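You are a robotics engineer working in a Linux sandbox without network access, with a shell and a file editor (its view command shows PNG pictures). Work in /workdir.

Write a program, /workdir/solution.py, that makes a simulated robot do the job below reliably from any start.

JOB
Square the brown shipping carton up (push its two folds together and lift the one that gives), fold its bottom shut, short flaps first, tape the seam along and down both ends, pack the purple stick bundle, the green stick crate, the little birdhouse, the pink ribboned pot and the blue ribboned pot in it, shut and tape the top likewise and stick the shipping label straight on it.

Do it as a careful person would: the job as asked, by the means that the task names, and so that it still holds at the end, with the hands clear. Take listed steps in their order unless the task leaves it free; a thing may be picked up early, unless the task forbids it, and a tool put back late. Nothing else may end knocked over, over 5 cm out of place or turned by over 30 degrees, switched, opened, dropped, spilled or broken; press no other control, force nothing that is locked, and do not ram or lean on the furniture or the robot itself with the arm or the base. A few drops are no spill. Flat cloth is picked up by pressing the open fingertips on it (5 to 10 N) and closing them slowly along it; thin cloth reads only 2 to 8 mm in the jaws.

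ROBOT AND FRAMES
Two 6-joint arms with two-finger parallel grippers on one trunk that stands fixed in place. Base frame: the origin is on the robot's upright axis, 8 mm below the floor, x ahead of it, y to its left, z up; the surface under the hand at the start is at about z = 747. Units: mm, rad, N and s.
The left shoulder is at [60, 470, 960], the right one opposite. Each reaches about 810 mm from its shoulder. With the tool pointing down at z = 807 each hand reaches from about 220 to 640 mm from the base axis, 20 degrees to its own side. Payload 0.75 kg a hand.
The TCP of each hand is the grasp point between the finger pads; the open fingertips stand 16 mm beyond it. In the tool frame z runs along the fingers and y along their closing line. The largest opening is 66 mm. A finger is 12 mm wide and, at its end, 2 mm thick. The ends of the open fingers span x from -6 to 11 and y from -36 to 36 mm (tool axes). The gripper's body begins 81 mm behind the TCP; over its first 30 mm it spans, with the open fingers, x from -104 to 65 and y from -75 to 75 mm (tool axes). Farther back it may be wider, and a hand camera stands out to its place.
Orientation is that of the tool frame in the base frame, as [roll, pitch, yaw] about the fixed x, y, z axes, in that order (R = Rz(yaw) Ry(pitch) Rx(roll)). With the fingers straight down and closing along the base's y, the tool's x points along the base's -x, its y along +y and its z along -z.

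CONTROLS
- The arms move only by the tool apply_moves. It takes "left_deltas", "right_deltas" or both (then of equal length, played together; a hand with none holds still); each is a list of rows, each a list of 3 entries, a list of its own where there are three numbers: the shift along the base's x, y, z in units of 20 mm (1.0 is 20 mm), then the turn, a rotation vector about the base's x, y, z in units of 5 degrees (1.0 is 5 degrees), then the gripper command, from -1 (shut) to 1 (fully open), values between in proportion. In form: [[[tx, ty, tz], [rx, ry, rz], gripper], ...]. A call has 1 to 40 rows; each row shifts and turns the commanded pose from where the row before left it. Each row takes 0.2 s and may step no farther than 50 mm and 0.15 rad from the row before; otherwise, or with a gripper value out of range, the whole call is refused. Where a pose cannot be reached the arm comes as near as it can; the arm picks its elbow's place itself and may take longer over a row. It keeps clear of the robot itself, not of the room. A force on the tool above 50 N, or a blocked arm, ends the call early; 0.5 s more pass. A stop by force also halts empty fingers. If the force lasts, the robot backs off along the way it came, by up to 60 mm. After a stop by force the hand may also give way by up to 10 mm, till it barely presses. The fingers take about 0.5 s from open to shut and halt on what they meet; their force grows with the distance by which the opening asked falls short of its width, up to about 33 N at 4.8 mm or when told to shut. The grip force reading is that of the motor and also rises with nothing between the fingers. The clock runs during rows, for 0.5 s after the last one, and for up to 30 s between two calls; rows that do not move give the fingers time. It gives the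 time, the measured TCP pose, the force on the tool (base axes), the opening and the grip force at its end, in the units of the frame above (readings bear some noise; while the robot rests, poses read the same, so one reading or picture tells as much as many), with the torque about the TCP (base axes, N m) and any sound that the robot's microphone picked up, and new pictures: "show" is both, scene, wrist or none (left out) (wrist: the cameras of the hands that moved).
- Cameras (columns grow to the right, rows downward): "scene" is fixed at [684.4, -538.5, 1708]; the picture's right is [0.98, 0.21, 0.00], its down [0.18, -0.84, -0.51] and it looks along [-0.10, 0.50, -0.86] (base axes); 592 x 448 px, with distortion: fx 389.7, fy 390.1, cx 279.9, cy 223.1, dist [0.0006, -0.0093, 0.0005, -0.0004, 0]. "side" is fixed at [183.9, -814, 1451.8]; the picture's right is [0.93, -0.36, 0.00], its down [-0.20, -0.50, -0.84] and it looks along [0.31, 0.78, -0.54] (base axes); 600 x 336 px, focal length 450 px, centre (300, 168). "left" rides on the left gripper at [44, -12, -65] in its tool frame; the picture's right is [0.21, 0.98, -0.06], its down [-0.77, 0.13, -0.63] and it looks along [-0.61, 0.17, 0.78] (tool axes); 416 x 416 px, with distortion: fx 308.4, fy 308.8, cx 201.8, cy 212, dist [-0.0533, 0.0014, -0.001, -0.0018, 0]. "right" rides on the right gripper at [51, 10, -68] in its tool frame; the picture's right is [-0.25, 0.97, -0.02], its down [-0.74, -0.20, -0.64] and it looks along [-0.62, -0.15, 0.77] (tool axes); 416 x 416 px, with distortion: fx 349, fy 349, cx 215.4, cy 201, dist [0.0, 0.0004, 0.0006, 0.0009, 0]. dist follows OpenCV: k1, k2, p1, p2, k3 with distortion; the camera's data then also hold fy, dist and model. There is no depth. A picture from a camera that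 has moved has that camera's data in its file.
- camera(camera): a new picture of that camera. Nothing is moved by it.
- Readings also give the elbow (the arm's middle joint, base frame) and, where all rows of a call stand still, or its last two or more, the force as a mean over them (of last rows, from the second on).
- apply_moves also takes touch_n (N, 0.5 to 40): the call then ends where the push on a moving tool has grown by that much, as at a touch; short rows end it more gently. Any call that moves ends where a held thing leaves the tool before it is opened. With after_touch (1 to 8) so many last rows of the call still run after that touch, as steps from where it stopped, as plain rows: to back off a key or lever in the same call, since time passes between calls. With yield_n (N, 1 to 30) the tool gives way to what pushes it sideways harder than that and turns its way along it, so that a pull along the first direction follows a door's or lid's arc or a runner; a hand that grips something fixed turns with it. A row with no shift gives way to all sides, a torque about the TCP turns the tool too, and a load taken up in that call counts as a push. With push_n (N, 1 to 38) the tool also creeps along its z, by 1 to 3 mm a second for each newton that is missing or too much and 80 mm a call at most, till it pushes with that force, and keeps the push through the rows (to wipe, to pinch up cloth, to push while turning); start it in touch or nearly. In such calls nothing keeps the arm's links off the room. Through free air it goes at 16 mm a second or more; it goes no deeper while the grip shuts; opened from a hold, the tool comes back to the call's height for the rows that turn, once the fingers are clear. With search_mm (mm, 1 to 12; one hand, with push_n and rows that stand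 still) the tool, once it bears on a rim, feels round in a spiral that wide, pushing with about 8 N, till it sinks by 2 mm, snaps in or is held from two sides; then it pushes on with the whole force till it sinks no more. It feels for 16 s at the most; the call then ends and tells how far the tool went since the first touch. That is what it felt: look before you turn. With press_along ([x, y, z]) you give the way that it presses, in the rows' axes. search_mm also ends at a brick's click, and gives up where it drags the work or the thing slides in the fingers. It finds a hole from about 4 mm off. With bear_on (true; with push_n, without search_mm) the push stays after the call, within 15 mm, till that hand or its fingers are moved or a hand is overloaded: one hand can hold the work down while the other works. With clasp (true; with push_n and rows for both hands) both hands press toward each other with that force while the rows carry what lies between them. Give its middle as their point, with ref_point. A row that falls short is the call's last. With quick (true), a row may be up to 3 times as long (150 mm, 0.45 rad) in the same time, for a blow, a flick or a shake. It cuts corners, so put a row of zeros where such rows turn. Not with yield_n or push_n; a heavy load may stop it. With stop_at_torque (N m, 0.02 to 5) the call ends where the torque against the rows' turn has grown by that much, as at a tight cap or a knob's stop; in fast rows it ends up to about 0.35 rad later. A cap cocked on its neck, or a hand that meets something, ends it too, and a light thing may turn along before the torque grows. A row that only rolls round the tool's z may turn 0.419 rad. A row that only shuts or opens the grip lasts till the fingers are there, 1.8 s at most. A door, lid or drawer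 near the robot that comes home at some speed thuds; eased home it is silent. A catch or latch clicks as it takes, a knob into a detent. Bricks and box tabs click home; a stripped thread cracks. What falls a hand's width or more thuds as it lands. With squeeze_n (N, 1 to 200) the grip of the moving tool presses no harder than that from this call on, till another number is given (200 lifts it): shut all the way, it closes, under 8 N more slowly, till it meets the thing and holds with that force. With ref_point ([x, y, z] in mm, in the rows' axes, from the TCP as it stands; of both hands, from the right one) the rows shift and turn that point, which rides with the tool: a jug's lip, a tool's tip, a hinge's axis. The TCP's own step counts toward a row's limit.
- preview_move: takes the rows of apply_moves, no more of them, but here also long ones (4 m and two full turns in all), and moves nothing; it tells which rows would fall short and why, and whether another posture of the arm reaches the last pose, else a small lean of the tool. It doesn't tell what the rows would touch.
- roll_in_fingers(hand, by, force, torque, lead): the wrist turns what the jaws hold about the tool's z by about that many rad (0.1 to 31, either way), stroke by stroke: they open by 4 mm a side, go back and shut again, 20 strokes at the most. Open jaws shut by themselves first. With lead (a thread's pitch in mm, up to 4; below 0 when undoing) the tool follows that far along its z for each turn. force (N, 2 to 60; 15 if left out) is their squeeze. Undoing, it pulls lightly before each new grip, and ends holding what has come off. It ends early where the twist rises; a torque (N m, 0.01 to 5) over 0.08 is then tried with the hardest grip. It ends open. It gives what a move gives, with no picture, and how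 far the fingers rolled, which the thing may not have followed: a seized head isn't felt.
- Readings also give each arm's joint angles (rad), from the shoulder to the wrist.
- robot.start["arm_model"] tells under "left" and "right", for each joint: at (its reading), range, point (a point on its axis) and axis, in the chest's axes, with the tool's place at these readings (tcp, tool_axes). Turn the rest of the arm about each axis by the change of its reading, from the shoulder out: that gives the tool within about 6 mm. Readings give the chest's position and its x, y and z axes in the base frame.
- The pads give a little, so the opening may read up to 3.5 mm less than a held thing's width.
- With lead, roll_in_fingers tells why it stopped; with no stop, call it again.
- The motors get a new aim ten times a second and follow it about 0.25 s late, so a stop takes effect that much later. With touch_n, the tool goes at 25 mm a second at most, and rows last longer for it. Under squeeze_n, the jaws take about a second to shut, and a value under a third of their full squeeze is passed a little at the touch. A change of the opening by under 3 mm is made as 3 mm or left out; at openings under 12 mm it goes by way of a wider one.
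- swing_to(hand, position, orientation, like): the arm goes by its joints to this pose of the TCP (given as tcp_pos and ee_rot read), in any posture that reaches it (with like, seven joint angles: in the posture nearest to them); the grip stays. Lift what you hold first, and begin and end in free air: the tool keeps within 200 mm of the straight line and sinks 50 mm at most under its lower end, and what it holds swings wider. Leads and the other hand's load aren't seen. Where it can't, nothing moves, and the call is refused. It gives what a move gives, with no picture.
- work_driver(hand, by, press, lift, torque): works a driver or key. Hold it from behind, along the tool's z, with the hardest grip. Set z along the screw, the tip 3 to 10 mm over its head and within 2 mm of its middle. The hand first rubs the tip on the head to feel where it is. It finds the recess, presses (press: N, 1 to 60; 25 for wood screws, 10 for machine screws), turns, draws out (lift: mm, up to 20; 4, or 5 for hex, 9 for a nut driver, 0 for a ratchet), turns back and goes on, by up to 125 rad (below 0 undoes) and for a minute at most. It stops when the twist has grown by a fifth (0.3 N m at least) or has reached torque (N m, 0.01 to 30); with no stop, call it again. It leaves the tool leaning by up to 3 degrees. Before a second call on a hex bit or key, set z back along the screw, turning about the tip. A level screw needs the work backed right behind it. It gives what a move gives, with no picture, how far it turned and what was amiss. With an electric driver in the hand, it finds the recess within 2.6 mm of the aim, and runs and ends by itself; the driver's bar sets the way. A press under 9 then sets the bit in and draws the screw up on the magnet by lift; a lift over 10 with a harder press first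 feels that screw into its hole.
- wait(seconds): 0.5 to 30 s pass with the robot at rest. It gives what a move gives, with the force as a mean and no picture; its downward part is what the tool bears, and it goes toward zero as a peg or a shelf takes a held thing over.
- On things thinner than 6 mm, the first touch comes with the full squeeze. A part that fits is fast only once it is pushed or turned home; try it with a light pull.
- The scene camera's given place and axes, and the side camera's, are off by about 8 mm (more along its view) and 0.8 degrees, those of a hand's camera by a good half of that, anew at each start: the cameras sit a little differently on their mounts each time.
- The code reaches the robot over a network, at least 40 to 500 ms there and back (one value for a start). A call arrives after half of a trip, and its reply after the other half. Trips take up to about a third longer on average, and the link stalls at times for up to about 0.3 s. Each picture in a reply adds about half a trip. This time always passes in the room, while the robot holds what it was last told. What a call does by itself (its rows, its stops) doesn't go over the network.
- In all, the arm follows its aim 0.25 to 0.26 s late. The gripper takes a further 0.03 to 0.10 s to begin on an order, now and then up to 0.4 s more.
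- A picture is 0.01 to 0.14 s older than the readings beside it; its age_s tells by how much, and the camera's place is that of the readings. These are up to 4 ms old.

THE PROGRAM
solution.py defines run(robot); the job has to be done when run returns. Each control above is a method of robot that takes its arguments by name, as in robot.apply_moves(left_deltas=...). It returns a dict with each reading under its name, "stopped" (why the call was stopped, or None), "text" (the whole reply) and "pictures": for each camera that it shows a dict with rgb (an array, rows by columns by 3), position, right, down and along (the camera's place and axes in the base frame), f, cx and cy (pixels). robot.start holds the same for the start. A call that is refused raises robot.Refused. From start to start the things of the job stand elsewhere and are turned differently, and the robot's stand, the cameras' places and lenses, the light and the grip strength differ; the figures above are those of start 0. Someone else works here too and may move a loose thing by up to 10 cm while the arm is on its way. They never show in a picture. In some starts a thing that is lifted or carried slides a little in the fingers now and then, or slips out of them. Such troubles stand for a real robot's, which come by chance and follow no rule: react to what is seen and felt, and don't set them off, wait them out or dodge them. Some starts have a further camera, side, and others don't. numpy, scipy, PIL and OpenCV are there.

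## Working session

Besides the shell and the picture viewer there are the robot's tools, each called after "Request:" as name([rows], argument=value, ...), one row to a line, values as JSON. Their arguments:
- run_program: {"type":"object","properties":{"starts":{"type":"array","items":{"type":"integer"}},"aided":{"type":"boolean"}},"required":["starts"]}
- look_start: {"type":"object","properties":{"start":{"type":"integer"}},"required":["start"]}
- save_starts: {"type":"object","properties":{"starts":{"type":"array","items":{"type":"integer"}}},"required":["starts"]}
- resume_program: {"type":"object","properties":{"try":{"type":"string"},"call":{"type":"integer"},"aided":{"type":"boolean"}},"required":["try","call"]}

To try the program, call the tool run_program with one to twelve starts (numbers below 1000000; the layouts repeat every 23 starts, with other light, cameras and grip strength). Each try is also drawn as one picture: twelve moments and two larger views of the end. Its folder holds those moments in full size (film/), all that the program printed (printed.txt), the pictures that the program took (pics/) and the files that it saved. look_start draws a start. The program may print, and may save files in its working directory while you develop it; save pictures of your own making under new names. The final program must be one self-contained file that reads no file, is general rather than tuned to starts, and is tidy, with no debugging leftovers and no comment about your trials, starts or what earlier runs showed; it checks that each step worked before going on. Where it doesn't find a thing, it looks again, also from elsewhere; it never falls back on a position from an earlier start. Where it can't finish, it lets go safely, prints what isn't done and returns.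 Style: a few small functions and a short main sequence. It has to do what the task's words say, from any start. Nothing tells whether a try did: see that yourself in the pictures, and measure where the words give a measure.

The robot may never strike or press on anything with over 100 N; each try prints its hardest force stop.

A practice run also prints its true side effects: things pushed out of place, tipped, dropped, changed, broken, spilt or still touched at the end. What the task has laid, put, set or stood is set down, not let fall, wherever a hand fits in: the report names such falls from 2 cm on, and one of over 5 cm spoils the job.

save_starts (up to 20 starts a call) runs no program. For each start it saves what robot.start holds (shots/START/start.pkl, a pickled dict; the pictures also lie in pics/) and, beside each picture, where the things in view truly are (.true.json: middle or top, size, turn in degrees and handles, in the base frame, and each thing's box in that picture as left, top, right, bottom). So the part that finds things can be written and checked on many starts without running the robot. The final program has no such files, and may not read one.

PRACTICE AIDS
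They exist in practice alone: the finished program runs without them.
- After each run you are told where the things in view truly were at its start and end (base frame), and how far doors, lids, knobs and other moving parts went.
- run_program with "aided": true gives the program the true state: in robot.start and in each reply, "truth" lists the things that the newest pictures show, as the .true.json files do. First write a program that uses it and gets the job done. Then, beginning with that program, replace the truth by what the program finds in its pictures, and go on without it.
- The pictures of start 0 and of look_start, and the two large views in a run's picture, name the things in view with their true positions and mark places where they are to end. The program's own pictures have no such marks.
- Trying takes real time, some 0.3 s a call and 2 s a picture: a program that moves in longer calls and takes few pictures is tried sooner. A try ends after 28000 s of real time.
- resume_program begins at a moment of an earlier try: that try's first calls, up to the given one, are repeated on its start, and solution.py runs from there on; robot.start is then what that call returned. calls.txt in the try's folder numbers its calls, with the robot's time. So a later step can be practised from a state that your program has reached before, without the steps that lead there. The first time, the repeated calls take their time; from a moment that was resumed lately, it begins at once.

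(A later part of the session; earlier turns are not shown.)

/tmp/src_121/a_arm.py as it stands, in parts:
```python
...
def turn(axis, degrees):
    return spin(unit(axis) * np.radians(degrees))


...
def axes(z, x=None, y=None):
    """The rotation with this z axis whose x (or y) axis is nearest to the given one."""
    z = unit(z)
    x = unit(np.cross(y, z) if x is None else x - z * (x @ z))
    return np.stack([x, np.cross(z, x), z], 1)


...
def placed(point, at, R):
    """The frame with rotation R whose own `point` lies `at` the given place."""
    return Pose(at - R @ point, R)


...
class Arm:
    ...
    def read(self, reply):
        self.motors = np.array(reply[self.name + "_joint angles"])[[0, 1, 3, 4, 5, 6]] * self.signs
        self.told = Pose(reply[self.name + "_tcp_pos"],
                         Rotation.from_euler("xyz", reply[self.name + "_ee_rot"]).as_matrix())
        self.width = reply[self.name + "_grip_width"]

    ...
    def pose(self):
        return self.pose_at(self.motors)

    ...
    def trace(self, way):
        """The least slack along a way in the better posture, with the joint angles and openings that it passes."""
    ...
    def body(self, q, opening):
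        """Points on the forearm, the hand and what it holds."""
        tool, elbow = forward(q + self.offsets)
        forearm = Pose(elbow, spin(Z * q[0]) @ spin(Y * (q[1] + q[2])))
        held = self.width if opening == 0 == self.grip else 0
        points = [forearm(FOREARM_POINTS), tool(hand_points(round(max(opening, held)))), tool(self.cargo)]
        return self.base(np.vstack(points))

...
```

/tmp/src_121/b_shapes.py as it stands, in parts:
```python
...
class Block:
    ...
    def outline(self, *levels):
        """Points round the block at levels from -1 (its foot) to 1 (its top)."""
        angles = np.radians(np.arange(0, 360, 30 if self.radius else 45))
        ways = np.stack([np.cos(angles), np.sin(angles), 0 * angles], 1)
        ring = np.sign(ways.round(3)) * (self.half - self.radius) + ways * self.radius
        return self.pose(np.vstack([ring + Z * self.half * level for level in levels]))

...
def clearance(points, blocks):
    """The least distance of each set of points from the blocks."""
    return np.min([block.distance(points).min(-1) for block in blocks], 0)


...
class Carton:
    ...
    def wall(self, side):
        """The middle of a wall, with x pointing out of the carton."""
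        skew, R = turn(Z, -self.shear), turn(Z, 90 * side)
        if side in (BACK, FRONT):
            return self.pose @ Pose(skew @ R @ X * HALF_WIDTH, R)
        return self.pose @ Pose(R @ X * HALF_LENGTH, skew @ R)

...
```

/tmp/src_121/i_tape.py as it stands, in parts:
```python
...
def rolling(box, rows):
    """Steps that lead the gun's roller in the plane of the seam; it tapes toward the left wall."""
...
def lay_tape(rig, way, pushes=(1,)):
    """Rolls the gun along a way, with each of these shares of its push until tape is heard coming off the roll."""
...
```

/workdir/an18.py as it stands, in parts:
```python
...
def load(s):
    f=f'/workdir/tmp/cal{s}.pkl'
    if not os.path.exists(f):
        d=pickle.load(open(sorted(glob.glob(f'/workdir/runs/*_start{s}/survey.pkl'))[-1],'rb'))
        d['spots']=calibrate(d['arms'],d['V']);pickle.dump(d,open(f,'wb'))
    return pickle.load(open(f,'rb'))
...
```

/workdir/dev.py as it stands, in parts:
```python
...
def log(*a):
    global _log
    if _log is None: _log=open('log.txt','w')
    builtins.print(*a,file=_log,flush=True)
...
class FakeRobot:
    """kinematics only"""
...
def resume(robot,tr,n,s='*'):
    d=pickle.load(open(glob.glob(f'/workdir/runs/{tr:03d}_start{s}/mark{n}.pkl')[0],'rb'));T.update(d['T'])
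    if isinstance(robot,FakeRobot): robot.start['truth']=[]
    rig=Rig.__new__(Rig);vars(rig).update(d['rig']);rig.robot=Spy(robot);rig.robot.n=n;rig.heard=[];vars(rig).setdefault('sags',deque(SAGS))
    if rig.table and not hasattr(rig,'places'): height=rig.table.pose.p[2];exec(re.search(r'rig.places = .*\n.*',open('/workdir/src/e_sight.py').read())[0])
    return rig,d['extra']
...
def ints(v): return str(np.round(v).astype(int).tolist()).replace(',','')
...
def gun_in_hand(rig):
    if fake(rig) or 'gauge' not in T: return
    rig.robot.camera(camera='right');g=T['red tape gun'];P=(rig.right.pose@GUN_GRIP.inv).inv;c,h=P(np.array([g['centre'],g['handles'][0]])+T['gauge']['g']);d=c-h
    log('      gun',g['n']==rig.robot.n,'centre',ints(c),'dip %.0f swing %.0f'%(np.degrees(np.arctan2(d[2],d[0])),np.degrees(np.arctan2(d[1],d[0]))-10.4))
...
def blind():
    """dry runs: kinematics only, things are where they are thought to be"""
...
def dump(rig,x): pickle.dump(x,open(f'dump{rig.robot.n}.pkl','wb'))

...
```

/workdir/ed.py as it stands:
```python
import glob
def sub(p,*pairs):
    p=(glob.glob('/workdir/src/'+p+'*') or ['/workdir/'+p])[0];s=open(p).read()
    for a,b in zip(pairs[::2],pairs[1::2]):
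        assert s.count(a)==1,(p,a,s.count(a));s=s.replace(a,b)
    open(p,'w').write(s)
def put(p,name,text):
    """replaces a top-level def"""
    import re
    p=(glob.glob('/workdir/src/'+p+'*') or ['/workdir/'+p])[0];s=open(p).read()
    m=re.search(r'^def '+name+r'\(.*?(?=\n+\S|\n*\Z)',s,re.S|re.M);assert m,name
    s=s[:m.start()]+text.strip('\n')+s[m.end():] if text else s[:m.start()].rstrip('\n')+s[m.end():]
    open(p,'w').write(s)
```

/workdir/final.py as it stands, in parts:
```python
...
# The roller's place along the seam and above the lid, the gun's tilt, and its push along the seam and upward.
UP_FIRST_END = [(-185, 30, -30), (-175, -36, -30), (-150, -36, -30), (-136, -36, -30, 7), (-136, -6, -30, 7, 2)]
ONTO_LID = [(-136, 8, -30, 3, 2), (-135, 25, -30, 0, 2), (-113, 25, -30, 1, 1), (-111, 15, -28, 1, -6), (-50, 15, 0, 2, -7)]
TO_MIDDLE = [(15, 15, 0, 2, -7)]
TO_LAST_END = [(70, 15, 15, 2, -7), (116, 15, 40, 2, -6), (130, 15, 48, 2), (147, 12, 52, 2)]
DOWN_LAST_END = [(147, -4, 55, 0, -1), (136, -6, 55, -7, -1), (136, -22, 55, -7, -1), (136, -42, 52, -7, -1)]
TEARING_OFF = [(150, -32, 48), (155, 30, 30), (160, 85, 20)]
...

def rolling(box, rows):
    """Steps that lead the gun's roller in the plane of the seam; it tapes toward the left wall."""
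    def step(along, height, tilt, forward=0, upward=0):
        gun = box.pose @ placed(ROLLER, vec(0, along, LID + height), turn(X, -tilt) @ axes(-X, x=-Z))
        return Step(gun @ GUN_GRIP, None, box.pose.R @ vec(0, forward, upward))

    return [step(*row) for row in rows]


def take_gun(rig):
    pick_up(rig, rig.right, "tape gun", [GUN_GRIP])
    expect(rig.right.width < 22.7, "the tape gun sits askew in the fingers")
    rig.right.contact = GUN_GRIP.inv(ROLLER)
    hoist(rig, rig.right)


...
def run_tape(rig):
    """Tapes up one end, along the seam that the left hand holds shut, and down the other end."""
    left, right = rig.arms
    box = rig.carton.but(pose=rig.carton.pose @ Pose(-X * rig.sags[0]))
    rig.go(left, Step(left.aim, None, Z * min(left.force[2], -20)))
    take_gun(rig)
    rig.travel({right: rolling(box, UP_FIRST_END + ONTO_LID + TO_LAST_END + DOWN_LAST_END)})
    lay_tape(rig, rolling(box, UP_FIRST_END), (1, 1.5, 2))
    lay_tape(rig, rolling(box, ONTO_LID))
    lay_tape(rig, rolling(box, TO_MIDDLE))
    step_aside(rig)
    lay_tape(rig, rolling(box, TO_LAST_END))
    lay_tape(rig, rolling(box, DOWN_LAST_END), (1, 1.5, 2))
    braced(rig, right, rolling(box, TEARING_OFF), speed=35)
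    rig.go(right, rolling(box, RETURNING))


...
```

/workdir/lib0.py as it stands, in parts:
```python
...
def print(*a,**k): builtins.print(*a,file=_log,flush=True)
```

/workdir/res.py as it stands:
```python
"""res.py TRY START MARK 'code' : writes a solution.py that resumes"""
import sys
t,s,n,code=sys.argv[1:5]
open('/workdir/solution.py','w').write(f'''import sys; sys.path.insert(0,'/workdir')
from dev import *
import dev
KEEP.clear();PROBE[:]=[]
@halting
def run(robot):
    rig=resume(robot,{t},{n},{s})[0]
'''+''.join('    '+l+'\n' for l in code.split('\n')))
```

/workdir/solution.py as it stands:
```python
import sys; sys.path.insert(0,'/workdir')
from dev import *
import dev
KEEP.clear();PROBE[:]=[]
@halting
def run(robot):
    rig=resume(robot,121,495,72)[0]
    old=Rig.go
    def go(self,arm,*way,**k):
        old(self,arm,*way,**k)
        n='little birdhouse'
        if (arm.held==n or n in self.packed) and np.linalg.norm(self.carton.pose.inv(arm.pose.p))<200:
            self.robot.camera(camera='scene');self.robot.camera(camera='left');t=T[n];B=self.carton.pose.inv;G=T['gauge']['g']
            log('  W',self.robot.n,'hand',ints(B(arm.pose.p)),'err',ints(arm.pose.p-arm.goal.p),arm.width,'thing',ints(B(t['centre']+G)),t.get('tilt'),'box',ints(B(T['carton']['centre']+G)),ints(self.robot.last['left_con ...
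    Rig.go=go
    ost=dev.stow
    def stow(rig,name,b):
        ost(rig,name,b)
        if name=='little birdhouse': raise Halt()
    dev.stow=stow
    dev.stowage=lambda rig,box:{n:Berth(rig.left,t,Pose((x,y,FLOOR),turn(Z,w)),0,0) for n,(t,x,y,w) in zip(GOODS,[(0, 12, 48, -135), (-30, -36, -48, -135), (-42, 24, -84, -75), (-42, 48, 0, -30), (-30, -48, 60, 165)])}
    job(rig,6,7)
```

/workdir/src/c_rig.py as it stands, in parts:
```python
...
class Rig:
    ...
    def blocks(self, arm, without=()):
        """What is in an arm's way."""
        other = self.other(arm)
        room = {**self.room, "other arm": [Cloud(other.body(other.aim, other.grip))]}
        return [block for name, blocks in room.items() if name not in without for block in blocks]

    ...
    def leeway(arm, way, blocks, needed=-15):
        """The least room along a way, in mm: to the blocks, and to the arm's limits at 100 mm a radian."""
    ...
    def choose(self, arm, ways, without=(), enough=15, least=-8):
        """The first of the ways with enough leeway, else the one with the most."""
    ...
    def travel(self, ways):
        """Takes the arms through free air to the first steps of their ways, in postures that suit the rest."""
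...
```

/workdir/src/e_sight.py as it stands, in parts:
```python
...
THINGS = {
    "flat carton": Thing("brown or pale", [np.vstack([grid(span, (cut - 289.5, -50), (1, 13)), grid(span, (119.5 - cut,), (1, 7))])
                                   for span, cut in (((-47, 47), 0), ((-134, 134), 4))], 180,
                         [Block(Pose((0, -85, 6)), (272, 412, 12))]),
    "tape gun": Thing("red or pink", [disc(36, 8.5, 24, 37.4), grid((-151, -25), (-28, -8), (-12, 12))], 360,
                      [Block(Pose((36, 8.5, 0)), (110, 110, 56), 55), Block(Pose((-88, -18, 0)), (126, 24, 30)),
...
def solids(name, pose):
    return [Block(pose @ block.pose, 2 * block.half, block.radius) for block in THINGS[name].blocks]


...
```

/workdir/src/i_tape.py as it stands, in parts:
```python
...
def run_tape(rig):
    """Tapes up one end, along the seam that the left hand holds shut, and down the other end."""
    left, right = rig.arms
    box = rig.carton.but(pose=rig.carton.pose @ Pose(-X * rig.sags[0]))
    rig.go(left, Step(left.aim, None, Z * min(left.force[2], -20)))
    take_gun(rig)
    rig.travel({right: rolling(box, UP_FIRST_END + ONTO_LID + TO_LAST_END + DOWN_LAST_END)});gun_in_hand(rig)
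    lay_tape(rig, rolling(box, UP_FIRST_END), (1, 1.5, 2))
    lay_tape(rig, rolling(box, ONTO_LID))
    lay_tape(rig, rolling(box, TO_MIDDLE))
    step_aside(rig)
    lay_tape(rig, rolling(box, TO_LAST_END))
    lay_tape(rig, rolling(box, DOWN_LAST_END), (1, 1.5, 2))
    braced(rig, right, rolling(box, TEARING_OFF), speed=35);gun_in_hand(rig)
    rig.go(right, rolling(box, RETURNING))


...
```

View /workdir/tmp/m.png

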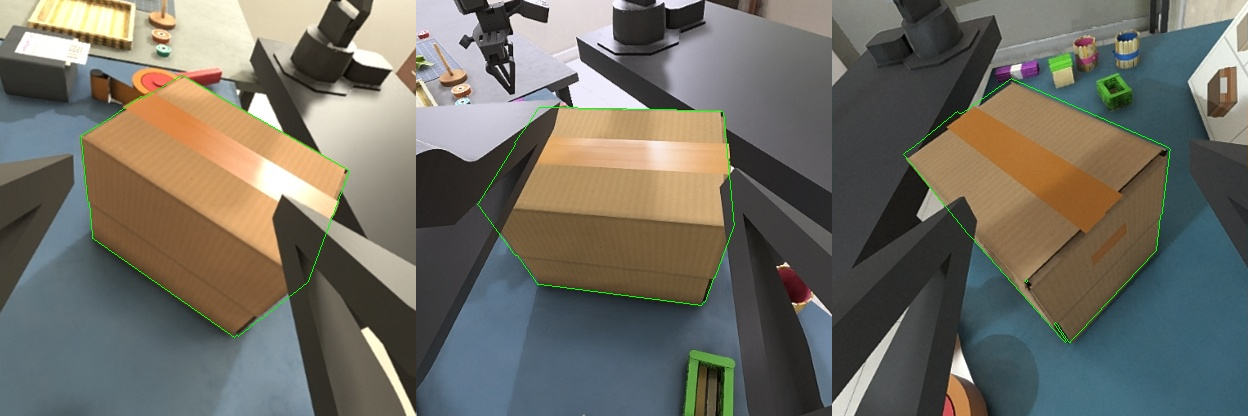

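```bash
cd /workdir && python3 -c "
import cv2,numpy as np;i=cv2.imread('runs/121_start70/box0437.jpg');j=cv2.imread('runs/121_start78/box0503.jpg');k=cv2.imread('runs/121_start78/box0606.jpg');cv2.imwrite('tmp/m.png',np.hstack([i[:,416:832],j[:,416:832],k[:,416:832]]))"
```

```text
(no output)
```

View /workdir/tmp/m.png

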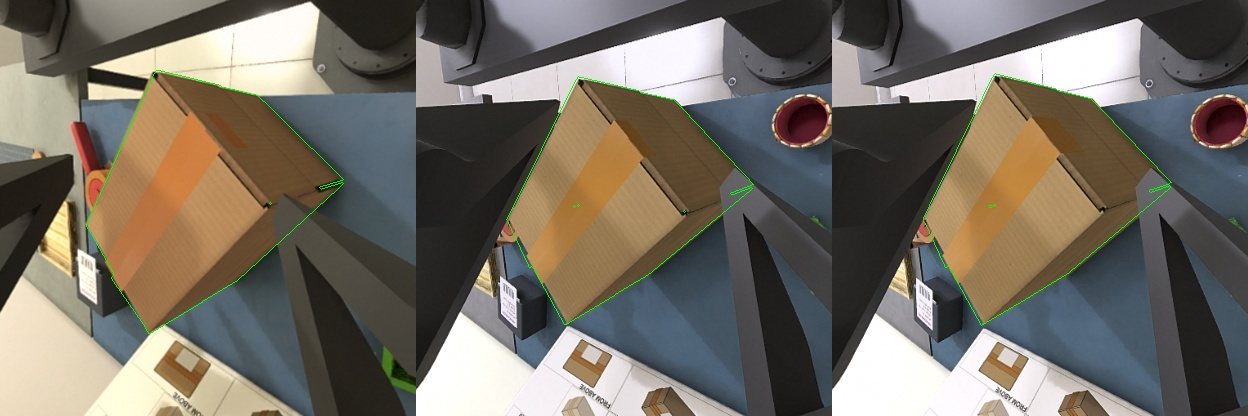

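```bash
cd /workdir && python3 res.py 121 70 279 "fold_shut(rig);mark(rig,'shut')
tape_watch()
run_tape(rig)"
```

```text
(no output)
```

Request:
resume_program(try="121_start70", call=279, aided=true)

```text
start 70: the program ran to its end; ended at 878 s after 135 calls; force stops 0; side effects: pc carton back bottom is still touched; pc gun is still touched; picture: runs/124_start70/film.png
truly, at the start (base frame, mm): brown shipping carton middle [472.0, 12.0, 752.0], turned -94.0 degrees; purple stick bundle middle [374.0, 332.0, 762.0], turned -7.0 degrees; brown shipping carton inside top [427.0, 15.0, 838.0], turned -94.0 degrees; green stick crate middle [583.0, 216.0, 766.0], turned -88.0 degrees; little birdhouse middle [483.0, 340.0, 781.0], turned -154.0 degrees; pink ribboned pot middle [639.0, 305.0, 780.0], turned -94.0 degrees; blue ribboned pot middle [352.0, 230.0, 780.0], turned 84.0 degrees; shipping label middle [643.0, -416.0, 825.0], turned -94.0 degrees; brown shipping carton back bottom flap middle [367.0, -151.0, 761.0], turned to 0.0 degrees (shut 90.0, open 0.0); brown shipping carton front bottom flap middle [378.0, 18.0, 752.0], turned to 0.0 degrees (shut 90.0, open 0.0); brown shipping carton left bottom flap middle [385.0, 53.0, 759.0], turned to 0.0 degrees (shut 90.0, open 0.0); brown shipping carton back wall middle [460.0, -157.0, 761.0], turned to 178.0 degrees (shut 90.0, open 0.0); brown shipping carton left wall middle [474.0, 47.0, 759.0], turned to 2.0 degrees (shut 90.0, open 0.0); brown shipping carton back top flap middle [554.0, -164.0, 761.0], turned to 0.0 degrees (shut 90.0, open 0.0); brown shipping carton front top flap middle [566.0, 6.0, 752.0], turned to 0.0 degrees (shut 90.0, open 0.0); brown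 shipping carton left top flap middle [564.0, 41.0, 759.0], turned to 0.0 degrees (shut 90.0, open 0.0)
truly, at the end (base frame, mm): brown shipping carton middle [363.0, -104.0, 886.0], turned -39.0 degrees; purple stick bundle middle [374.0, 332.0, 762.0], turned -7.0 degrees; brown shipping carton inside top [418.0, -37.0, 931.0], turned -39.0 degrees; green stick crate middle [583.0, 216.0, 766.0], turned -88.0 degrees; little birdhouse middle [483.0, 340.0, 781.0], turned -154.0 degrees; pink ribboned pot middle [639.0, 305.0, 780.0], turned -94.0 degrees; blue ribboned pot middle [352.0, 230.0, 780.0], turned 84.0 degrees; shipping label middle [643.0, -416.0, 825.0], turned -94.0 degrees; brown shipping carton back bottom flap middle [446.0, -4.0, 937.0], turned to 90.3 degrees (shut 90.0, open 0.0); red tape gun middle [559.0, -154.0, 1140.0], turned 143.0 degrees; brown shipping carton left bottom flap middle [357.0, 13.0, 933.0], turned to 90.0 degrees (shut 90.0, open 0.0); brown shipping carton back wall middle [473.0, 30.0, 886.0], turned to 90.2 degrees (shut 90.0, open 0.0); brown shipping carton left wall middle [324.0, 40.0, 886.0], turned to 89.9 degrees (shut 90.0, open 0.0); brown shipping carton front bottom flap middle [390.0, -71.0, 937.0], turned to 90.2 degrees (shut 90.0, open 0.0); brown shipping carton right bottom flap middle [479.0, -87.0, 933.0], turned to 90.0 degrees (shut 90.0, open 0.0); brown shipping carton back top flap middle [474.0, 30.0, 793.0], turned to -1.1 degrees (shut 90.0, open 0.0)
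truly, parts that move: brown shipping carton back bottom flap turns from 90 (shut) to 0 (open) degrees: 0 at the start, -3.2 to 90.3 on the way, 90.3 at the end; brown shipping carton front bottom flap turns from 90 (shut) to 0 (open) degrees: 0 at the start, 0 to 90.3 on the way, 90.2 at the end; brown shipping carton left bottom flap turns from 90 (shut) to 0 (open) degrees: 0 at the start, -0.6 to 98 on the way, 90 at the end; brown shipping carton back wall turns from 90 (shut) to 0 (open) degrees: 178 at the start, 89.7 to 178 on the way, 90.2 at the end; brown shipping carton left wall turns from 90 (shut) to 0 (open) degrees: 2 at the start, 2 to 90.3 on the way, 89.9 at the end; brown shipping carton back top flap turns from 90 (shut) to 0 (open) degrees: 0 at the start, -1.5 to 0.2 on the way, -1.1 at the end; brown shipping carton front top flap turns from 90 (shut) to 0 (open) degrees: 0 at the start, 0 to 2.9 on the way, 2.9 at the end; brown shipping carton left top flap turns from 90 (shut) to 0 (open) degrees: 0 at the start, 0 to 0 on the way, 0 at the end
```

```bash
cd /workdir && sed -n '/mark/,$p' runs/124*/log.txt | cut -c1-190
```

```text
== mark 343 shut
347 saw tape gun [395 -411 778] 26 0.96 err [-4 3]
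   lag [0.  0.5 1.1]
354 grip tape gun right 21.7
      gun True centre [1 1 1] dip -2 swing 1
     w 364 roller [-3 -185 29] gun [0 1 1] dip -2 sw 1 box [-91 -2 0] -39.0 90 True left [2 97 17] F [3 10 24] [17 -13 -6] ff [0 0 -24] [0 0 0]
     w 366 roller [-4 -174 -40] gun [-1 0 0] dip -2 sw 1 box [-91 -2 0] -39.0 90 True left [2 97 17] F [3 9 24] [3 -2 1] ff [0 0 -24] [0 0 0]
     w 368 roller [-4 -149 -39] gun [0 1 1] dip -2 sw 1 box [-91 -2 0] -39.0 90 True left [2 97 17] F [3 9 24] [13 -11 -10] ff [0 0 -24] [0 0 0]
  ~ 369 heard: rip
     w 370 roller [-3 -128 -37] gun [0 3 1] dip -3 sw 5 box [-90 -3 0] -39.0 90 True left [2 97 17] F [4 19 22] [13 -14 -10] ff [0 -7 -24] [0 7 0]
  ~ 371 heard: rip
     w 372 roller [-2 -126 -4] gun [0 3 0] dip -3 sw 6 box [-90 -3 0] -39.0 90 True left [2 97 17] F [5 19 22] [0 -6 -14] ff [0 -7 -24] [0 7 2]
   roller [-2 -126 -4]
     w 374 roller [-2 -124 12] gun [-1 2 0] dip -3 sw 6 box [-90 -3 0] -39.0 90 True left [1 97 17] F [0 6 29] [0 -1 -13] ff [0 -3 -24] [0 3 2]
     w 376 roller [-2 -130 28] gun [0 1 1] dip -3 sw 1 box [-90 -3 0] -39.0 90 True left [2 97 17] F [3 9 24] [4 -4 -12] ff [0 0 -24] [0 0 2]
     w 378 roller [-2 -109 25] gun [1 1 0] dip -3 sw 1 box [-90 -3 0] -39.0 90 True left [2 97 17] F [3 10 24] [14 -8 -8] ff [0 -1 -24] [0 1 1]
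  ~ 379 heard: rip
     w 380 roller [-3 -107 15] gun [2 0 1] dip -2 sw 0 box [-90 -3 0] -39.0 90 True left [2 97 17] F [2 9 23] [13 -7 -1] ff [0 -1 -24] [0 1 -6]
  ~ 381 heard: rip, rip, rip, rip
     w 382 roller [-6 -42 14] gun [1 -1 3] dip -2 sw -1 box [-90 -3 0] -39.0 90 True left [2 97 17] F [2 5 26] [12 -4 2] ff [0 -2 -24] [0 2 -7]
   roller [-6 -42 14]
  ~ 383 heard: rip, rip
     w 384 roller [-7 23 14] gun [2 -1 3] dip -3 sw -1 box [-90 -3 0] -39.0 90 True left [2 97 17] F [1 6 27] [12 -2 2] ff [0 -2 -24] [0 2 -7]
   roller [-7 23 14]
  ~ 391 heard: rip, rip
     w 392 roller [-3 73 14] gun [0 -1 5] dip 0 sw -0 box [-91 -4 0] -39.0 90 True left [68 46 17] F [1 10 17] [-9 -5 5] ff [0 -2 -20] [0 2 -7]
  ~ 393 heard: rip, rip
     w 394 roller [-4 124 9] gun [2 -5 7] dip 0 sw -2 box [-91 -4 0] -39.0 90 True left [68 46 17] F [0 10 18] [-10 -7 1] ff [0 -2 -20] [0 2 -6]
     w 396 roller [-6 141 8] gun [2 1 7] dip 0 sw -0 box [-91 -4 0] -39.0 90 True left [68 46 17] F [1 10 17] [-11 -10 -4] ff [0 -2 -20] [0 2 0]
     w 398 roller [-5 157 5] gun [1 1 7] dip 0 sw 0 box [-91 -4 0] -39.0 90 True left [68 46 17] F [1 10 18] [-11 -11 -2] ff [0 -2 -20] [0 2 0]
   roller [-5 157 5]
     w 400 roller [-4 153 -12] gun [1 1 7] dip -0 sw -0 box [-91 -4 0] -39.0 90 True left [68 46 18] F [3 -17 26] [3 2 2] ff [0 0 -20] [0 0 -1]
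  ~ 401 heard: rip
     w 402 roller [-3 126 -12] gun [3 -2 6] dip -0 sw -5 box [-92 -3 0] -39.0 90 True left [68 47 18] F [-1 2 16] [13 14 -9] ff [0 7 -20] [0 -7 -1]
     w 404 roller [-4 123 -28] gun [5 -3 6] dip -0 sw -6 box [-92 -3 0] -39.0 90 True left [68 47 18] F [0 4 17] [2 6 2] ff [0 7 -20] [0 -7 -1]
     w 406 roller [-3 122 -48] gun [3 -3 7] dip 0 sw -6 box [-91 -2 0] -39.0 90 True left [67 48 18] F [2 -2 19] [2 3 2] ff [0 7 -20] [0 -7 -1]
   roller [-3 122 -48]
     w 408 roller [-5 153 -37] gun [4 -2 7] dip 0 sw -6 box [-92 -2 0] -39.0 90 True left [68 47 18] F [2 -10 24] [0 0 -13] ff [0 0 -20] [0 0 0]
     w 410 roller [-3 157 26] gun [3 0 6] dip -0 sw -1 box [-92 -2 0] -39.0 90 True left [68 47 18] F [3 -11 25] [0 2 -12] ff [0 0 -20] [0 0 0]
  ~ 411 heard: snap
     w 412 roller [-4 161 81] gun [5 -1 6] dip 0 sw -1 box [-92 -2 0] -39.0 90 True left [68 47 18] F [3 -11 25] [1 2 -10] ff [0 0 -20] [0 0 0]
      gun True centre [4 1 5] dip -0 swing -1
```

```bash
cd /workdir && python3 res.py 124 70 343 "dev.GUN_GRIP=placed(TIP, vec(-36, -17, -22), axes(-Z, X))
tape_watch()
run_tape(rig)"; head -3 runs/124_start70/calls.txt; grep -n "^34[2-4] " runs/124_start70/calls.txt
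```

```text
1 4.3 s apply_moves
2 5.2 s swing_to
3 10.9 s apply_moves
342:342 756.0 s apply_moves
343:343 756.2 s camera
344:344 757.7 s apply_moves
```

Request:
resume_program(try="124_start70", call=343, aided=true)

```text
start 70: the program ran to its end; ended at 833 s after 46 calls; force stops 0; side effects: pc carton back bottom is still touched; pc carton front bottom is still touched; pc gun is still touched; picture: runs/125_start70/film.png
truly, at the start (base frame, mm): brown shipping carton middle [472.0, 12.0, 752.0], turned -94.0 degrees; purple stick bundle middle [374.0, 332.0, 762.0], turned -7.0 degrees; brown shipping carton inside top [427.0, 15.0, 838.0], turned -94.0 degrees; green stick crate middle [583.0, 216.0, 766.0], turned -88.0 degrees; little birdhouse middle [483.0, 340.0, 781.0], turned -154.0 degrees; pink ribboned pot middle [639.0, 305.0, 780.0], turned -94.0 degrees; blue ribboned pot middle [352.0, 230.0, 780.0], turned 84.0 degrees; shipping label middle [643.0, -416.0, 825.0], turned -94.0 degrees; brown shipping carton back bottom flap middle [367.0, -151.0, 761.0], turned to 0.0 degrees (shut 90.0, open 0.0); brown shipping carton front bottom flap middle [378.0, 18.0, 752.0], turned to 0.0 degrees (shut 90.0, open 0.0); brown shipping carton left bottom flap middle [385.0, 53.0, 759.0], turned to 0.0 degrees (shut 90.0, open 0.0); brown shipping carton back wall middle [460.0, -157.0, 761.0], turned to 178.0 degrees (shut 90.0, open 0.0); brown shipping carton left wall middle [474.0, 47.0, 759.0], turned to 2.0 degrees (shut 90.0, open 0.0); brown shipping carton back top flap middle [554.0, -164.0, 761.0], turned to 0.0 degrees (shut 90.0, open 0.0); brown shipping carton front top flap middle [566.0, 6.0,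 752.0], turned to 0.0 degrees (shut 90.0, open 0.0); brown shipping carton left top flap middle [564.0, 41.0, 759.0], turned to 0.0 degrees (shut 90.0, open 0.0)
truly, at the end (base frame, mm): brown shipping carton middle [367.0, -105.0, 886.0], turned -39.0 degrees; purple stick bundle middle [374.0, 332.0, 762.0], turned -7.0 degrees; brown shipping carton inside top [421.0, -37.0, 931.0], turned -39.0 degrees; green stick crate middle [583.0, 216.0, 766.0], turned -88.0 degrees; little birdhouse middle [483.0, 340.0, 781.0], turned -154.0 degrees; pink ribboned pot middle [639.0, 305.0, 780.0], turned -94.0 degrees; blue ribboned pot middle [352.0, 230.0, 780.0], turned 84.0 degrees; shipping label middle [643.0, -416.0, 825.0], turned -94.0 degrees; brown shipping carton left bottom flap middle [360.0, 12.0, 933.0], turned to 90.0 degrees (shut 90.0, open 0.0); red tape gun middle [604.0, -173.0, 1023.0], turned 117.0 degrees; brown shipping carton left wall middle [327.0, 39.0, 886.0], turned to 89.9 degrees (shut 90.0, open 0.0); brown shipping carton back bottom flap middle [449.0, -3.0, 937.0], turned to 90.3 degrees (shut 90.0, open 0.0); brown shipping carton front bottom flap middle [394.0, -71.0, 937.0], turned to 90.3 degrees (shut 90.0, open 0.0); brown shipping carton back wall middle [476.0, 30.0, 886.0], turned to 90.1 degrees (shut 90.0, open 0.0); brown shipping carton left top flap middle [327.0, 39.0, 796.0], turned to 0.0 degrees (shut 90.0, open 0.0); brown shipping carton right bottom flap middle [483.0, -87.0, 933.0], turned to 90.0 degrees (shut 90.0, open 0.0)
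truly, parts that move: brown shipping carton back bottom flap turns from 90 (shut) to 0 (open) degrees: 0 at the start, -1.3 to 90.3 on the way, 90.3 at the end; brown shipping carton front bottom flap turns from 90 (shut) to 0 (open) degrees: 0 at the start, 0 to 90.3 on the way, 90.3 at the end; brown shipping carton left bottom flap turns from 90 (shut) to 0 (open) degrees: 0 at the start, -0.6 to 98 on the way, 90 at the end; brown shipping carton back wall turns from 90 (shut) to 0 (open) degrees: 178 at the start, 89.7 to 178 on the way, 90.1 at the end; brown shipping carton left wall turns from 90 (shut) to 0 (open) degrees: 2 at the start, 2 to 90.3 on the way, 89.9 at the end; brown shipping carton back top flap turns from 90 (shut) to 0 (open) degrees: 0 at the start, -1.5 to 0.2 on the way, -1.2 at the end; brown shipping carton front top flap turns from 90 (shut) to 0 (open) degrees: 0 at the start, 0 to 2.9 on the way, 2.6 at the end; brown shipping carton left top flap turns from 90 (shut) to 0 (open) degrees: 0 at the start, 0 to 0 on the way, 0 at the end
```

```bash
cd /workdir && cat runs/125*/log.txt | sed 's/ box .*//' | cut -c1-120
```

```text
348 saw tape gun [395 -411 778] 26 0.90 err [-4 3]
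   lag [0.5 0.6 0.5]
351 grip tape gun right 22.0
      gun True centre [0 0 -3] dip -8 swing 1
     w 361 roller [-3 -185 28] gun [0 0 -4] dip -8 sw 1
     w 363 roller [-4 -175 -40] gun [1 1 -4] dip -8 sw 0
     w 365 roller [-4 -150 -39] gun [1 1 -3] dip -8 sw 1
     w 367 roller [-3 -127 -38] gun [-1 3 -4] dip -9 sw 5
     w 369 roller [-2 -123 -2] gun [0 5 -4] dip -9 sw 8
   roller [-2 -123 -2]
     w 371 roller [-4 -186 26] gun [2 2 -4] dip -8 sw 3
     w 373 roller [-4 -174 -41] gun [2 2 -4] dip -8 sw 3
     w 375 roller [-4 -149 -40] gun [2 2 -4] dip -9 sw 2
     w 377 roller [-2 -118 -36] gun [1 7 -4] dip -9 sw 10
     w 379 roller [1 -114 1] gun [0 7 -4] dip -9 sw 12
   roller [1 -114 1]
     w 381 roller [-4 -187 26] gun [5 3 -3] dip -8 sw 4
     w 383 roller [-4 -174 -41] gun [5 3 -3] dip -8 sw 3
     w 385 roller [-4 -149 -41] gun [5 2 -3] dip -8 sw 3
     w 387 roller [-1 -109 -37] gun [3 9 -3] dip -9 sw 14
     w 389 roller [1 -103 5] gun [2 12 -3] dip -8 sw 16
   roller [1 -103 5]
HALT Trouble('no tape comes off the roll') [16, 10, 81, 57, 46, 23]
```

```bash
cd /workdir && cat > an44.py <<'E'
"""taping kinematics for pitched grips"""
from dev import *
import dev,re
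blind();dev.log=lambda *a:None
rig=resume(FakeRobot(1),124,343,70)[0];arm=rig.right
print(list(rig.room))
boxes=[]
for d in sorted(glob.glob('runs/1[12][15]_start*')):
    L=open(d+'/log.txt').read().split('\n')
    for i,l in enumerate(L):
        if l.startswith('tints'):
            n=[int(x.split()[0]) for x in L[i-3:i] if ' box ' in x][-1]
            boxes.append(pickle.load(open(f'{d}/box{n:04d}.pkl','rb'))[2])
pickle.dump(boxes,open('tmp/boxes.pkl','wb'))
for top in (0,1):
  B=[b for b in boxes if (b.pose.p[2]<840)==top];P=np.array([[*b.pose.p,b.pose.yaw] for b in B]);print(len(B),ints(P.min(0)),ints(P.max(0)))
  for pitch in (0,15,25,35,45,-20):
    dev.GUN_GRIP=placed(TIP, vec(-31+max(pitch,0)/6, -17, -6-abs(pitch)/10), turn(Y,-pitch)@axes(-Z, X))
    o=[]
    for b in B:
        least,rows=arm.trace(rolling(b, UP_FIRST_END + ONTO_LID + TO_MIDDLE+TO_LAST_END + DOWN_LAST_END+TEARING_OFF+RETURNING))
        q=np.degrees([r[0] for r in rows]);pts=np.vstack([arm.body(r[0],21) for r in rows])
        o.append([least*100,clearance(pts,[k for n,v in rig.room.items() if n not in THINGS and n!='carton' for k in v]),q[:,4].min(),q[:,4].max(),q[:,3].min(),q[:,3].max(),q[:,5].min(),q[:,5].max()])
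    o=np.array(o);print(' ',pitch,ints(o.min(0)),ints(o.max(0)))
E
python3 an44.py
```

```text
['table', 'stand', 'board', 'label', 'purple stick bundle', 'green stick crate', 'little birdhouse', 'pink ribboned pot', 'blue ribboned pot', 'tape gun', 'carton']
23 [388 -40 867 37] [420 -29 889 52]
  0 [29 100 -57 -20 -71 62 -119 66] [29 122 -51 -14 -45 81 -95 92]
  15 [-133 114 -67 -8 -102 204 -241 -71] [-56 200 3 45 89 248 -204 120]
  25 [-35 124 8 58 -90 73 -78 52] [29 146 15 79 -79 93 -61 67]
  35 [-35 131 25 69 -78 57 -54 39] [29 154 32 88 -73 68 -45 48]
  45 [-35 132 41 86 -71 46 -40 28] [-20 160 49 98 -69 51 -33 37]
  -20 [29 76 -76 -53 -35 16 -87 42] [30 98 -67 -45 -13 41 -64 62]
20 [316 -55 783 47] [410 45 805 68]
  0 [29 16 -63 -34 -67 37 -91 67] [29 38 -57 -29 -53 55 -76 84]
  15 [6 30 -61 -8 -97 76 -111 92] [24 53 -53 -4 -81 91 -97 110]
  25 [-129 40 -66 -5 -110 79 -244 -70] [-13 165 2 60 79 246 -83 121]
  35 [12 49 12 65 -88 62 -69 56] [29 72 16 73 -79 74 -53 65]
  45 [-35 58 28 75 -76 48 -53 43] [29 80 33 85 -71 57 -39 52]
  -20 [17 -8 -84 -64 -37 7 -68 48] [26 14 -73 -59 -26 23 -58 60]
```

```bash
cd /workdir && python3 res.py 124 70 343 "dev.GUN_GRIP=placed(TIP, vec(-24, -17, -8), turn(Y,-33)@axes(-Z, X));dev.LEAD_INS['tape gun']=vec(-45,0,70)
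dev.TO_LAST_END[:]=[(70, 15, 15, 2, -7), (116, 15, 35, 2, -6), (130, 15, 42, 2), (147, 12, 45, 2)]
dev.DOWN_LAST_END[:] = [(147, -4, 47, 0, -1), (136, -6, 48, -7, -1), (136, -22, 48, -7, -1), (136, -42, 48, -7, -1)]
dev.TEARING_OFF[:] = [(150, -32, 44), (155, 30, 28), (160, 85, 15)]
def lifting(rig, arm, pose):
    def tipped(pitch):
        gun = pose @ placed(arm.hold.p, arm.hold.p, turn(Y, pitch)) @ arm.hold
        return gun + Z * (grip(arm.cargo)[:, 2].min() - gun(arm.cargo)[:, 2].min())
    grip = pose @ arm.hold
    return [*map(tipped,(0,15,30,45,60)),tipped(60)+Z*60]
dev.lifting=lifting
tape_watch()
run_tape(rig)"
```

```text
(no output)
```

Request:
resume_program(try="124_start70", call=343, aided=true)

```text
start 70: the program ran to its end; ended at 832 s after 47 calls; force stops 0; side effects: pc carton back bottom is still touched; pc carton front bottom is still touched; pc gun is still touched; picture: runs/126_start70/film.png
truly, at the start (base frame, mm): brown shipping carton middle [472.0, 12.0, 752.0], turned -94.0 degrees; purple stick bundle middle [374.0, 332.0, 762.0], turned -7.0 degrees; brown shipping carton inside top [427.0, 15.0, 838.0], turned -94.0 degrees; green stick crate middle [583.0, 216.0, 766.0], turned -88.0 degrees; little birdhouse middle [483.0, 340.0, 781.0], turned -154.0 degrees; pink ribboned pot middle [639.0, 305.0, 780.0], turned -94.0 degrees; blue ribboned pot middle [352.0, 230.0, 780.0], turned 84.0 degrees; shipping label middle [643.0, -416.0, 825.0], turned -94.0 degrees; brown shipping carton back bottom flap middle [367.0, -151.0, 761.0], turned to 0.0 degrees (shut 90.0, open 0.0); brown shipping carton front bottom flap middle [378.0, 18.0, 752.0], turned to 0.0 degrees (shut 90.0, open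 0.0); brown shipping carton left bottom flap middle [385.0, 53.0, 759.0], turned to 0.0 degrees (shut 90.0, open 0.0); brown shipping carton back wall middle [460.0, -157.0, 761.0], turned to 178.0 degrees (shut 90.0, open 0.0); brown shipping carton left wall middle [474.0, 47.0, 759.0], turned to 2.0 degrees (shut 90.0, open 0.0); brown shipping carton back top flap middle [554.0, -164.0, 761.0], turned to 0.0 degrees (shut 90.0, open 0.0); brown shipping carton front top flap middle [566.0, 6.0, 752.0], turned to 0.0 degrees (shut 90.0, open 0.0); brown shipping carton left top flap middle [564.0, 41.0, 759.0], turned to 0.0 degrees (shut 90.0, open 0.0)
truly, at the end (base frame, mm): purple stick bundle middle [374.0, 332.0, 762.0], turned -7.0 degrees; brown shipping carton inside top [421.0, -37.0, 931.0], turned -39.0 degrees; green stick crate middle [583.0, 216.0, 766.0], turned -88.0 degrees; little birdhouse middle [483.0, 340.0, 781.0], turned -154.0 degrees; pink ribboned pot middle [639.0, 305.0, 780.0], turned -94.0 degrees; blue ribboned pot middle [352.0, 230.0, 780.0], turned 84.0 degrees; shipping label middle [643.0, -416.0, 825.0], turned -94.0 degrees; brown shipping carton left bottom flap middle [360.0, 13.0, 933.0], turned to 90.0 degrees (shut 90.0, open 0.0); red tape gun middle [605.0, -177.0, 1025.0], turned 115.0 degrees; brown shipping carton left wall middle [326.0, 40.0, 886.0], turned to 90.1 degrees (shut 90.0, open 0.0); brown shipping carton back bottom flap middle [448.0, -3.0, 937.0], turned to 90.3 degrees (shut 90.0, open 0.0); brown shipping carton front bottom flap middle [393.0, -71.0, 937.0], turned to 90.3 degrees (shut 90.0, open 0.0); brown shipping carton back wall middle [475.0, 31.0, 886.0], turned to 89.9 degrees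 (shut 90.0, open 0.0); brown shipping carton left top flap middle [326.0, 40.0, 796.0], turned to 0.0 degrees (shut 90.0, open 0.0); brown shipping carton back top flap middle [476.0, 31.0, 793.0], turned to -0.5 degrees (shut 90.0, open 0.0); carton leaflet middle [838.0, -43.0, 883.0], turned -94.0 degrees
truly, parts that move: brown shipping carton back bottom flap turns from 90 (shut) to 0 (open) degrees: 0 at the start, 0 to 90.3 on the way, 90.3 at the end; brown shipping carton front bottom flap turns from 90 (shut) to 0 (open) degrees: 0 at the start, 0 to 90.3 on the way, 90.3 at the end; brown shipping carton left bottom flap turns from 90 (shut) to 0 (open) degrees: 0 at the start, 0 to 90 on the way, 90 at the end; brown shipping carton back wall turns from 90 (shut) to 0 (open) degrees: 178 at the start, 89.9 to 178 on the way, 89.9 at the end; brown shipping carton left wall turns from 90 (shut) to 0 (open) degrees: 2 at the start, 2 to 90.1 on the way, 90.1 at the end; brown shipping carton back top flap turns from 90 (shut) to 0 (open) degrees: 0 at the start, -1.2 to 0 on the way, -0.5 at the end; brown shipping carton front top flap turns from 90 (shut) to 0 (open) degrees: 0 at the start, 0 to 0 on the way, 0 at the end; brown shipping carton left top flap turns from 90 (shut) to 0 (open) degrees: 0 at the start, 0 to 0 on the way, 0 at the end
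```

```bash
cd /workdir && cat runs/126*/log.txt | sed 's/ box .*//' | cut -c1-120
```

```text
347 saw tape gun [396 -410 778] 26 0.98 err [-3 3]
   lag [ 0.7 -0.1  1.2]
353 grip tape gun right 21.7
      gun True centre [-1 1 -7] dip -18 swing 1
     w 362 roller [-3 -185 31] gun [0 1 -7] dip -18 sw 1
     w 364 roller [-2 -175 -36] gun [0 1 -8] dip -18 sw 1
     w 366 roller [-3 -150 -38] gun [1 0 -7] dip -18 sw 0
     w 368 roller [-2 -125 -35] gun [0 3 -7] dip -19 sw 7
     w 370 roller [-3 -123 -2] gun [-2 3 -7] dip -19 sw 8
   roller [-3 -123 -2]
     w 372 roller [-4 -186 26] gun [0 0 -6] dip -15 sw 2
     w 374 roller [-2 -175 -38] gun [2 0 -7] dip -15 sw 2
     w 376 roller [-3 -149 -40] gun [1 2 -6] dip -15 sw 2
     w 378 roller [-3 -122 -36] gun [1 4 -6] dip -16 sw 8
     w 380 roller [-2 -118 -2] gun [-1 5 -6] dip -16 sw 10
   roller [-2 -118 -2]
     w 382 roller [-4 -188 27] gun [6 1 -4] dip -14 sw 1
     w 384 roller [-3 -174 -39] gun [5 1 -5] dip -14 sw 2
     w 386 roller [-3 -149 -40] gun [6 1 -4] dip -14 sw 1
     w 388 roller [-4 -118 -36] gun [3 6 -5] dip -14 sw 11
     w 390 roller [-1 -111 1] gun [1 8 -3] dip -13 sw 13
   roller [-1 -111 1]
HALT Trouble('no tape comes off the roll') [16, 20, 81, 57, 46, 23]
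```

```bash
cd /workdir && python3 - <<'E'
from ed import *
sub('i_','''UP_FIRST_END = [(-185, 30, -30), (-175, -36, -30), (-150, -36, -30), (-136, -36, -30, 7), (-136, -6, -30, 7, 2)]
ONTO_LID = [(-136, 8, -30, 3, 2),''','''UP_FIRST_END = [(-185, 30, -30), (-175, -36, -30), (-150, -36, -30), (-136, -36, -30, 7), (-136, -6, -36, 7, 2)]
ONTO_LID = [(-136, 8, -38, 3, 2),''',
'(130, 15, 48, 2), (147, 12, 52, 2)]','(130, 15, 48, 2), (147, 12, 58, 2)]',
'DOWN_LAST_END = [(147, -4, 55, 0, -1), (136, -6, 55, -7, -1), (136, -22, 55, -7, -1), (136, -42, 52, -7, -1)]',
'DOWN_LAST_END = [(147, -2, 66, 0, -1), (136, -4, 66, -7, -1), (136, -22, 60, -7, -1), (136, -42, 52, -7, -1)]',
'''def rolling(box, rows):
    """Steps that lead the gun's roller in the plane of the seam; it tapes toward the left wall."""
    def step(along, height, tilt, forward=0, upward=0):
''','''def rolling(box, rows, lean=0):
    """Steps that lead the gun's roller in the plane of the seam; it tapes toward the left wall."""
    def step(along, height, tilt, forward=0, upward=0):
        tilt = min(tilt + lean * np.sign(tilt), 72)
''','''def take_gun(rig):''','''def at_end(rig, box, rows):
    """The way along an end wall with the gun leaning as far as there is room; so it presses without prying the jaws open."""
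    return rig.choose(rig.right, (rolling(box, rows, lean) for lean in (16, 12, 8, 4, 0)), ("carton", "other arm"))


def take_gun(rig):''','''    rig.travel({right: rolling(box, UP_FIRST_END + ONTO_LID + TO_LAST_END + DOWN_LAST_END)});gun_in_hand(rig)
    lay_tape(rig, rolling(box, UP_FIRST_END), (1, 1.5, 2))''','''    up, down = at_end(rig, box, UP_FIRST_END), at_end(rig, box, DOWN_LAST_END)
    rig.travel({right: [up, rolling(box, ONTO_LID + TO_LAST_END), down]});gun_in_hand(rig)
    lay_tape(rig, up, (1, 1.5, 2))''','lay_tape(rig, rolling(box, DOWN_LAST_END), (1, 1.5, 2))','lay_tape(rig, down, (1, 1.5, 2))')
E
cat > an44.py <<'E'
from dev import *
import dev,re
blind();dev.log=lambda *a:None
for d in sorted(glob.glob('runs/1[12][15]_start*')):
    t=open(d+'/log.txt').read();L=t.split('\n');o=[]
    for i,l in enumerate(L):
        if l.startswith('tints'):
            n=[int(x.split()[0]) for x in L[i-3:i] if ' box ' in x][-1]
            b=pickle.load(open(f'{d}/box{n:04d}.pkl','rb'))[2]
            m=[int(x.split()[2]) for x in L[:i] if x.startswith('== mark')][-1]
            rig=resume(FakeRobot(1),int(d[5:8]),m,d[-2:])[0];arm=rig.right;rig.room.pop('tape gun',0);arm.grip=0;arm.width=21
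            arm.cargo = np.vstack([block.outline(-1, 1) for block in solids('tape gun', GUN_GRIP.inv)])
            B=rig.blocks(arm,("carton", "other arm"))
            o+=[int(b.pose.p[2])]+[ints([rig.leeway(arm,rolling(b,R,l),B) for l in (16,8,0)]) for R in (UP_FIRST_END,DOWN_LAST_END)]
    print(d[-2:],*o)
E
python3 an44.py; python3 res.py 124 70 343 "tape_watch()
run_tape(rig)"
```

```text
52
58 874 [29 29 29] [29 29 29] 790 [26 29 29] [-18 2 23]
59 883 [29 29 29] [29 29 29] 799 [6 8 28] [-9 -11 -12]
60 870 [29 29 29] [29 29 29] 786 [19 29 29] [-22 -2 10]
61
62 875 [29 29 29] [29 29 29] 791 [29 29 29] [-17 0 0]
63
64 871 [29 29 29] [29 29 29] 787 [14 17 24] [-21 -1 14]
65 878 [29 29 29] [29 29 29] 794 [-4 6 17] [-14 6 6]
66
67 879 [29 29 29] [29 29 29] 795 [21 20 19] [-13 -11 -12]
68 877 [29 29 29] [29 29 29] 793 [-12 6 11] [-15 5 26]
69 889 [29 29 29] [29 29 29] 805 [14 24 29] [-9 -10 -10]
70 885 [29 29 29] [29 29 29]
71 873 [29 29 29] [29 29 29] 873 [29 29 29] [29 29 29] 790 [-16 -6 7] [-19 1 23]
72 886 [29 29 29] [29 29 29] 802 [-13 2 7] [-7 13 29]
73 872 [29 29 29] [29 29 29] 789 [19 29 29] [-20 0 22]
74 867 [29 29 29] [29 29 29] 783 [-5 6 16] [-25 -5 -5]
75 870 [29 29 29] [29 29 29] 787 [29 29 29] [-22 -2 20]
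76 866 [29 29 29] [29 29 29] 782 [1 6 21] [-26 -8 -8]
77 880 [29 29 29] [29 29 29] 797 [29 29 27] [-12 0 0]
78 876 [29 29 29] [29 29 29] 876 [29 29 29] [29 29 29] 792 [27 26 25] [-16 4 16]
79 884 [29 29 29] [29 29 29] 801 [10 18 29] [-8 12 21]
80 873 [29 29 29] [29 29 29] 789 [-16 -12 3] [-19 -11 -13]
84 880 [29 29 29] [29 29 29] 796 [-19 -12 0] [-12 0 0]
70
```

Request:
resume_program(try="124_start70", call=343, aided=true)

```text
start 70: the program ran to its end; ended at 878 s after 68 calls; force stops 0; side effects: pc carton back bottom is still touched; pc gun is still touched; picture: runs/127_start70/film.png
truly, at the start (base frame, mm): brown shipping carton middle [472.0, 12.0, 752.0], turned -94.0 degrees; purple stick bundle middle [374.0, 332.0, 762.0], turned -7.0 degrees; brown shipping carton inside top [427.0, 15.0, 838.0], turned -94.0 degrees; green stick crate middle [583.0, 216.0, 766.0], turned -88.0 degrees; little birdhouse middle [483.0, 340.0, 781.0], turned -154.0 degrees; pink ribboned pot middle [639.0, 305.0, 780.0], turned -94.0 degrees; blue ribboned pot middle [352.0, 230.0, 780.0], turned 84.0 degrees; shipping label middle [643.0, -416.0, 825.0], turned -94.0 degrees; brown shipping carton back bottom flap middle [367.0, -151.0, 761.0], turned to 0.0 degrees (shut 90.0, open 0.0); brown shipping carton front bottom flap middle [378.0, 18.0, 752.0], turned to 0.0 degrees (shut 90.0, open 0.0); brown shipping carton left bottom flap middle [385.0, 53.0, 759.0], turned to 0.0 degrees (shut 90.0, open 0.0); brown shipping carton back wall middle [460.0, -157.0, 761.0], turned to 178.0 degrees (shut 90.0, open 0.0); brown shipping carton left wall middle [474.0, 47.0, 759.0], turned to 2.0 degrees (shut 90.0, open 0.0);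 brown shipping carton back top flap middle [554.0, -164.0, 761.0], turned to 0.0 degrees (shut 90.0, open 0.0); brown shipping carton front top flap middle [566.0, 6.0, 752.0], turned to 0.0 degrees (shut 90.0, open 0.0); brown shipping carton left top flap middle [564.0, 41.0, 759.0], turned to 0.0 degrees (shut 90.0, open 0.0)
truly, at the end (base frame, mm): purple stick bundle middle [374.0, 332.0, 762.0], turned -7.0 degrees; brown shipping carton inside top [418.0, -37.0, 931.0], turned -39.0 degrees; green stick crate middle [583.0, 216.0, 766.0], turned -88.0 degrees; little birdhouse middle [483.0, 340.0, 781.0], turned -154.0 degrees; pink ribboned pot middle [639.0, 305.0, 780.0], turned -94.0 degrees; blue ribboned pot middle [352.0, 230.0, 780.0], turned 84.0 degrees; shipping label middle [643.0, -416.0, 825.0], turned -94.0 degrees; brown shipping carton back bottom flap middle [446.0, -3.0, 937.0], turned to 90.3 degrees (shut 90.0, open 0.0); red tape gun middle [559.0, -153.0, 1139.0], turned 136.0 degrees; brown shipping carton left bottom flap middle [357.0, 12.0, 933.0], turned to 90.0 degrees (shut 90.0, open 0.0); brown shipping carton back wall middle [473.0, 30.0, 886.0], turned to 90.2 degrees (shut 90.0, open 0.0); brown shipping carton left wall middle [324.0, 40.0, 886.0], turned to 89.9 degrees (shut 90.0, open 0.0); brown shipping carton front bottom flap middle [391.0, -71.0, 937.0], turned to 90.2 degrees (shut 90.0, open 0.0); brown shipping carton back top flap middle [474.0, 31.0, 793.0], turned to -1.2 degrees (shut 90.0, open 0.0); brown shipping carton left top flap middle [324.0, 40.0, 796.0], turned to 0.0 degrees (shut 90.0, open 0.0); carton leaflet middle [838.0, -43.0, 883.0], turned -94.0 degrees
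truly, parts that move: brown shipping carton back bottom flap turns from 90 (shut) to 0 (open) degrees: 0 at the start, 0 to 90.3 on the way, 90.3 at the end; brown shipping carton front bottom flap turns from 90 (shut) to 0 (open) degrees: 0 at the start, 0 to 90.3 on the way, 90.2 at the end; brown shipping carton left bottom flap turns from 90 (shut) to 0 (open) degrees: 0 at the start, 0 to 90 on the way, 90 at the end; brown shipping carton back wall turns from 90 (shut) to 0 (open) degrees: 178 at the start, 90 to 178 on the way, 90.2 at the end; brown shipping carton left wall turns from 90 (shut) to 0 (open) degrees: 2 at the start, 2 to 90 on the way, 89.9 at the end; brown shipping carton back top flap turns from 90 (shut) to 0 (open) degrees: 0 at the start, -1.2 to 0 on the way, -1.2 at the end; brown shipping carton front top flap turns from 90 (shut) to 0 (open) degrees: 0 at the start, 0 to 0 on the way, 0 at the end; brown shipping carton left top flap turns from 90 (shut) to 0 (open) degrees: 0 at the start, 0 to 0 on the way, 0 at the end
```

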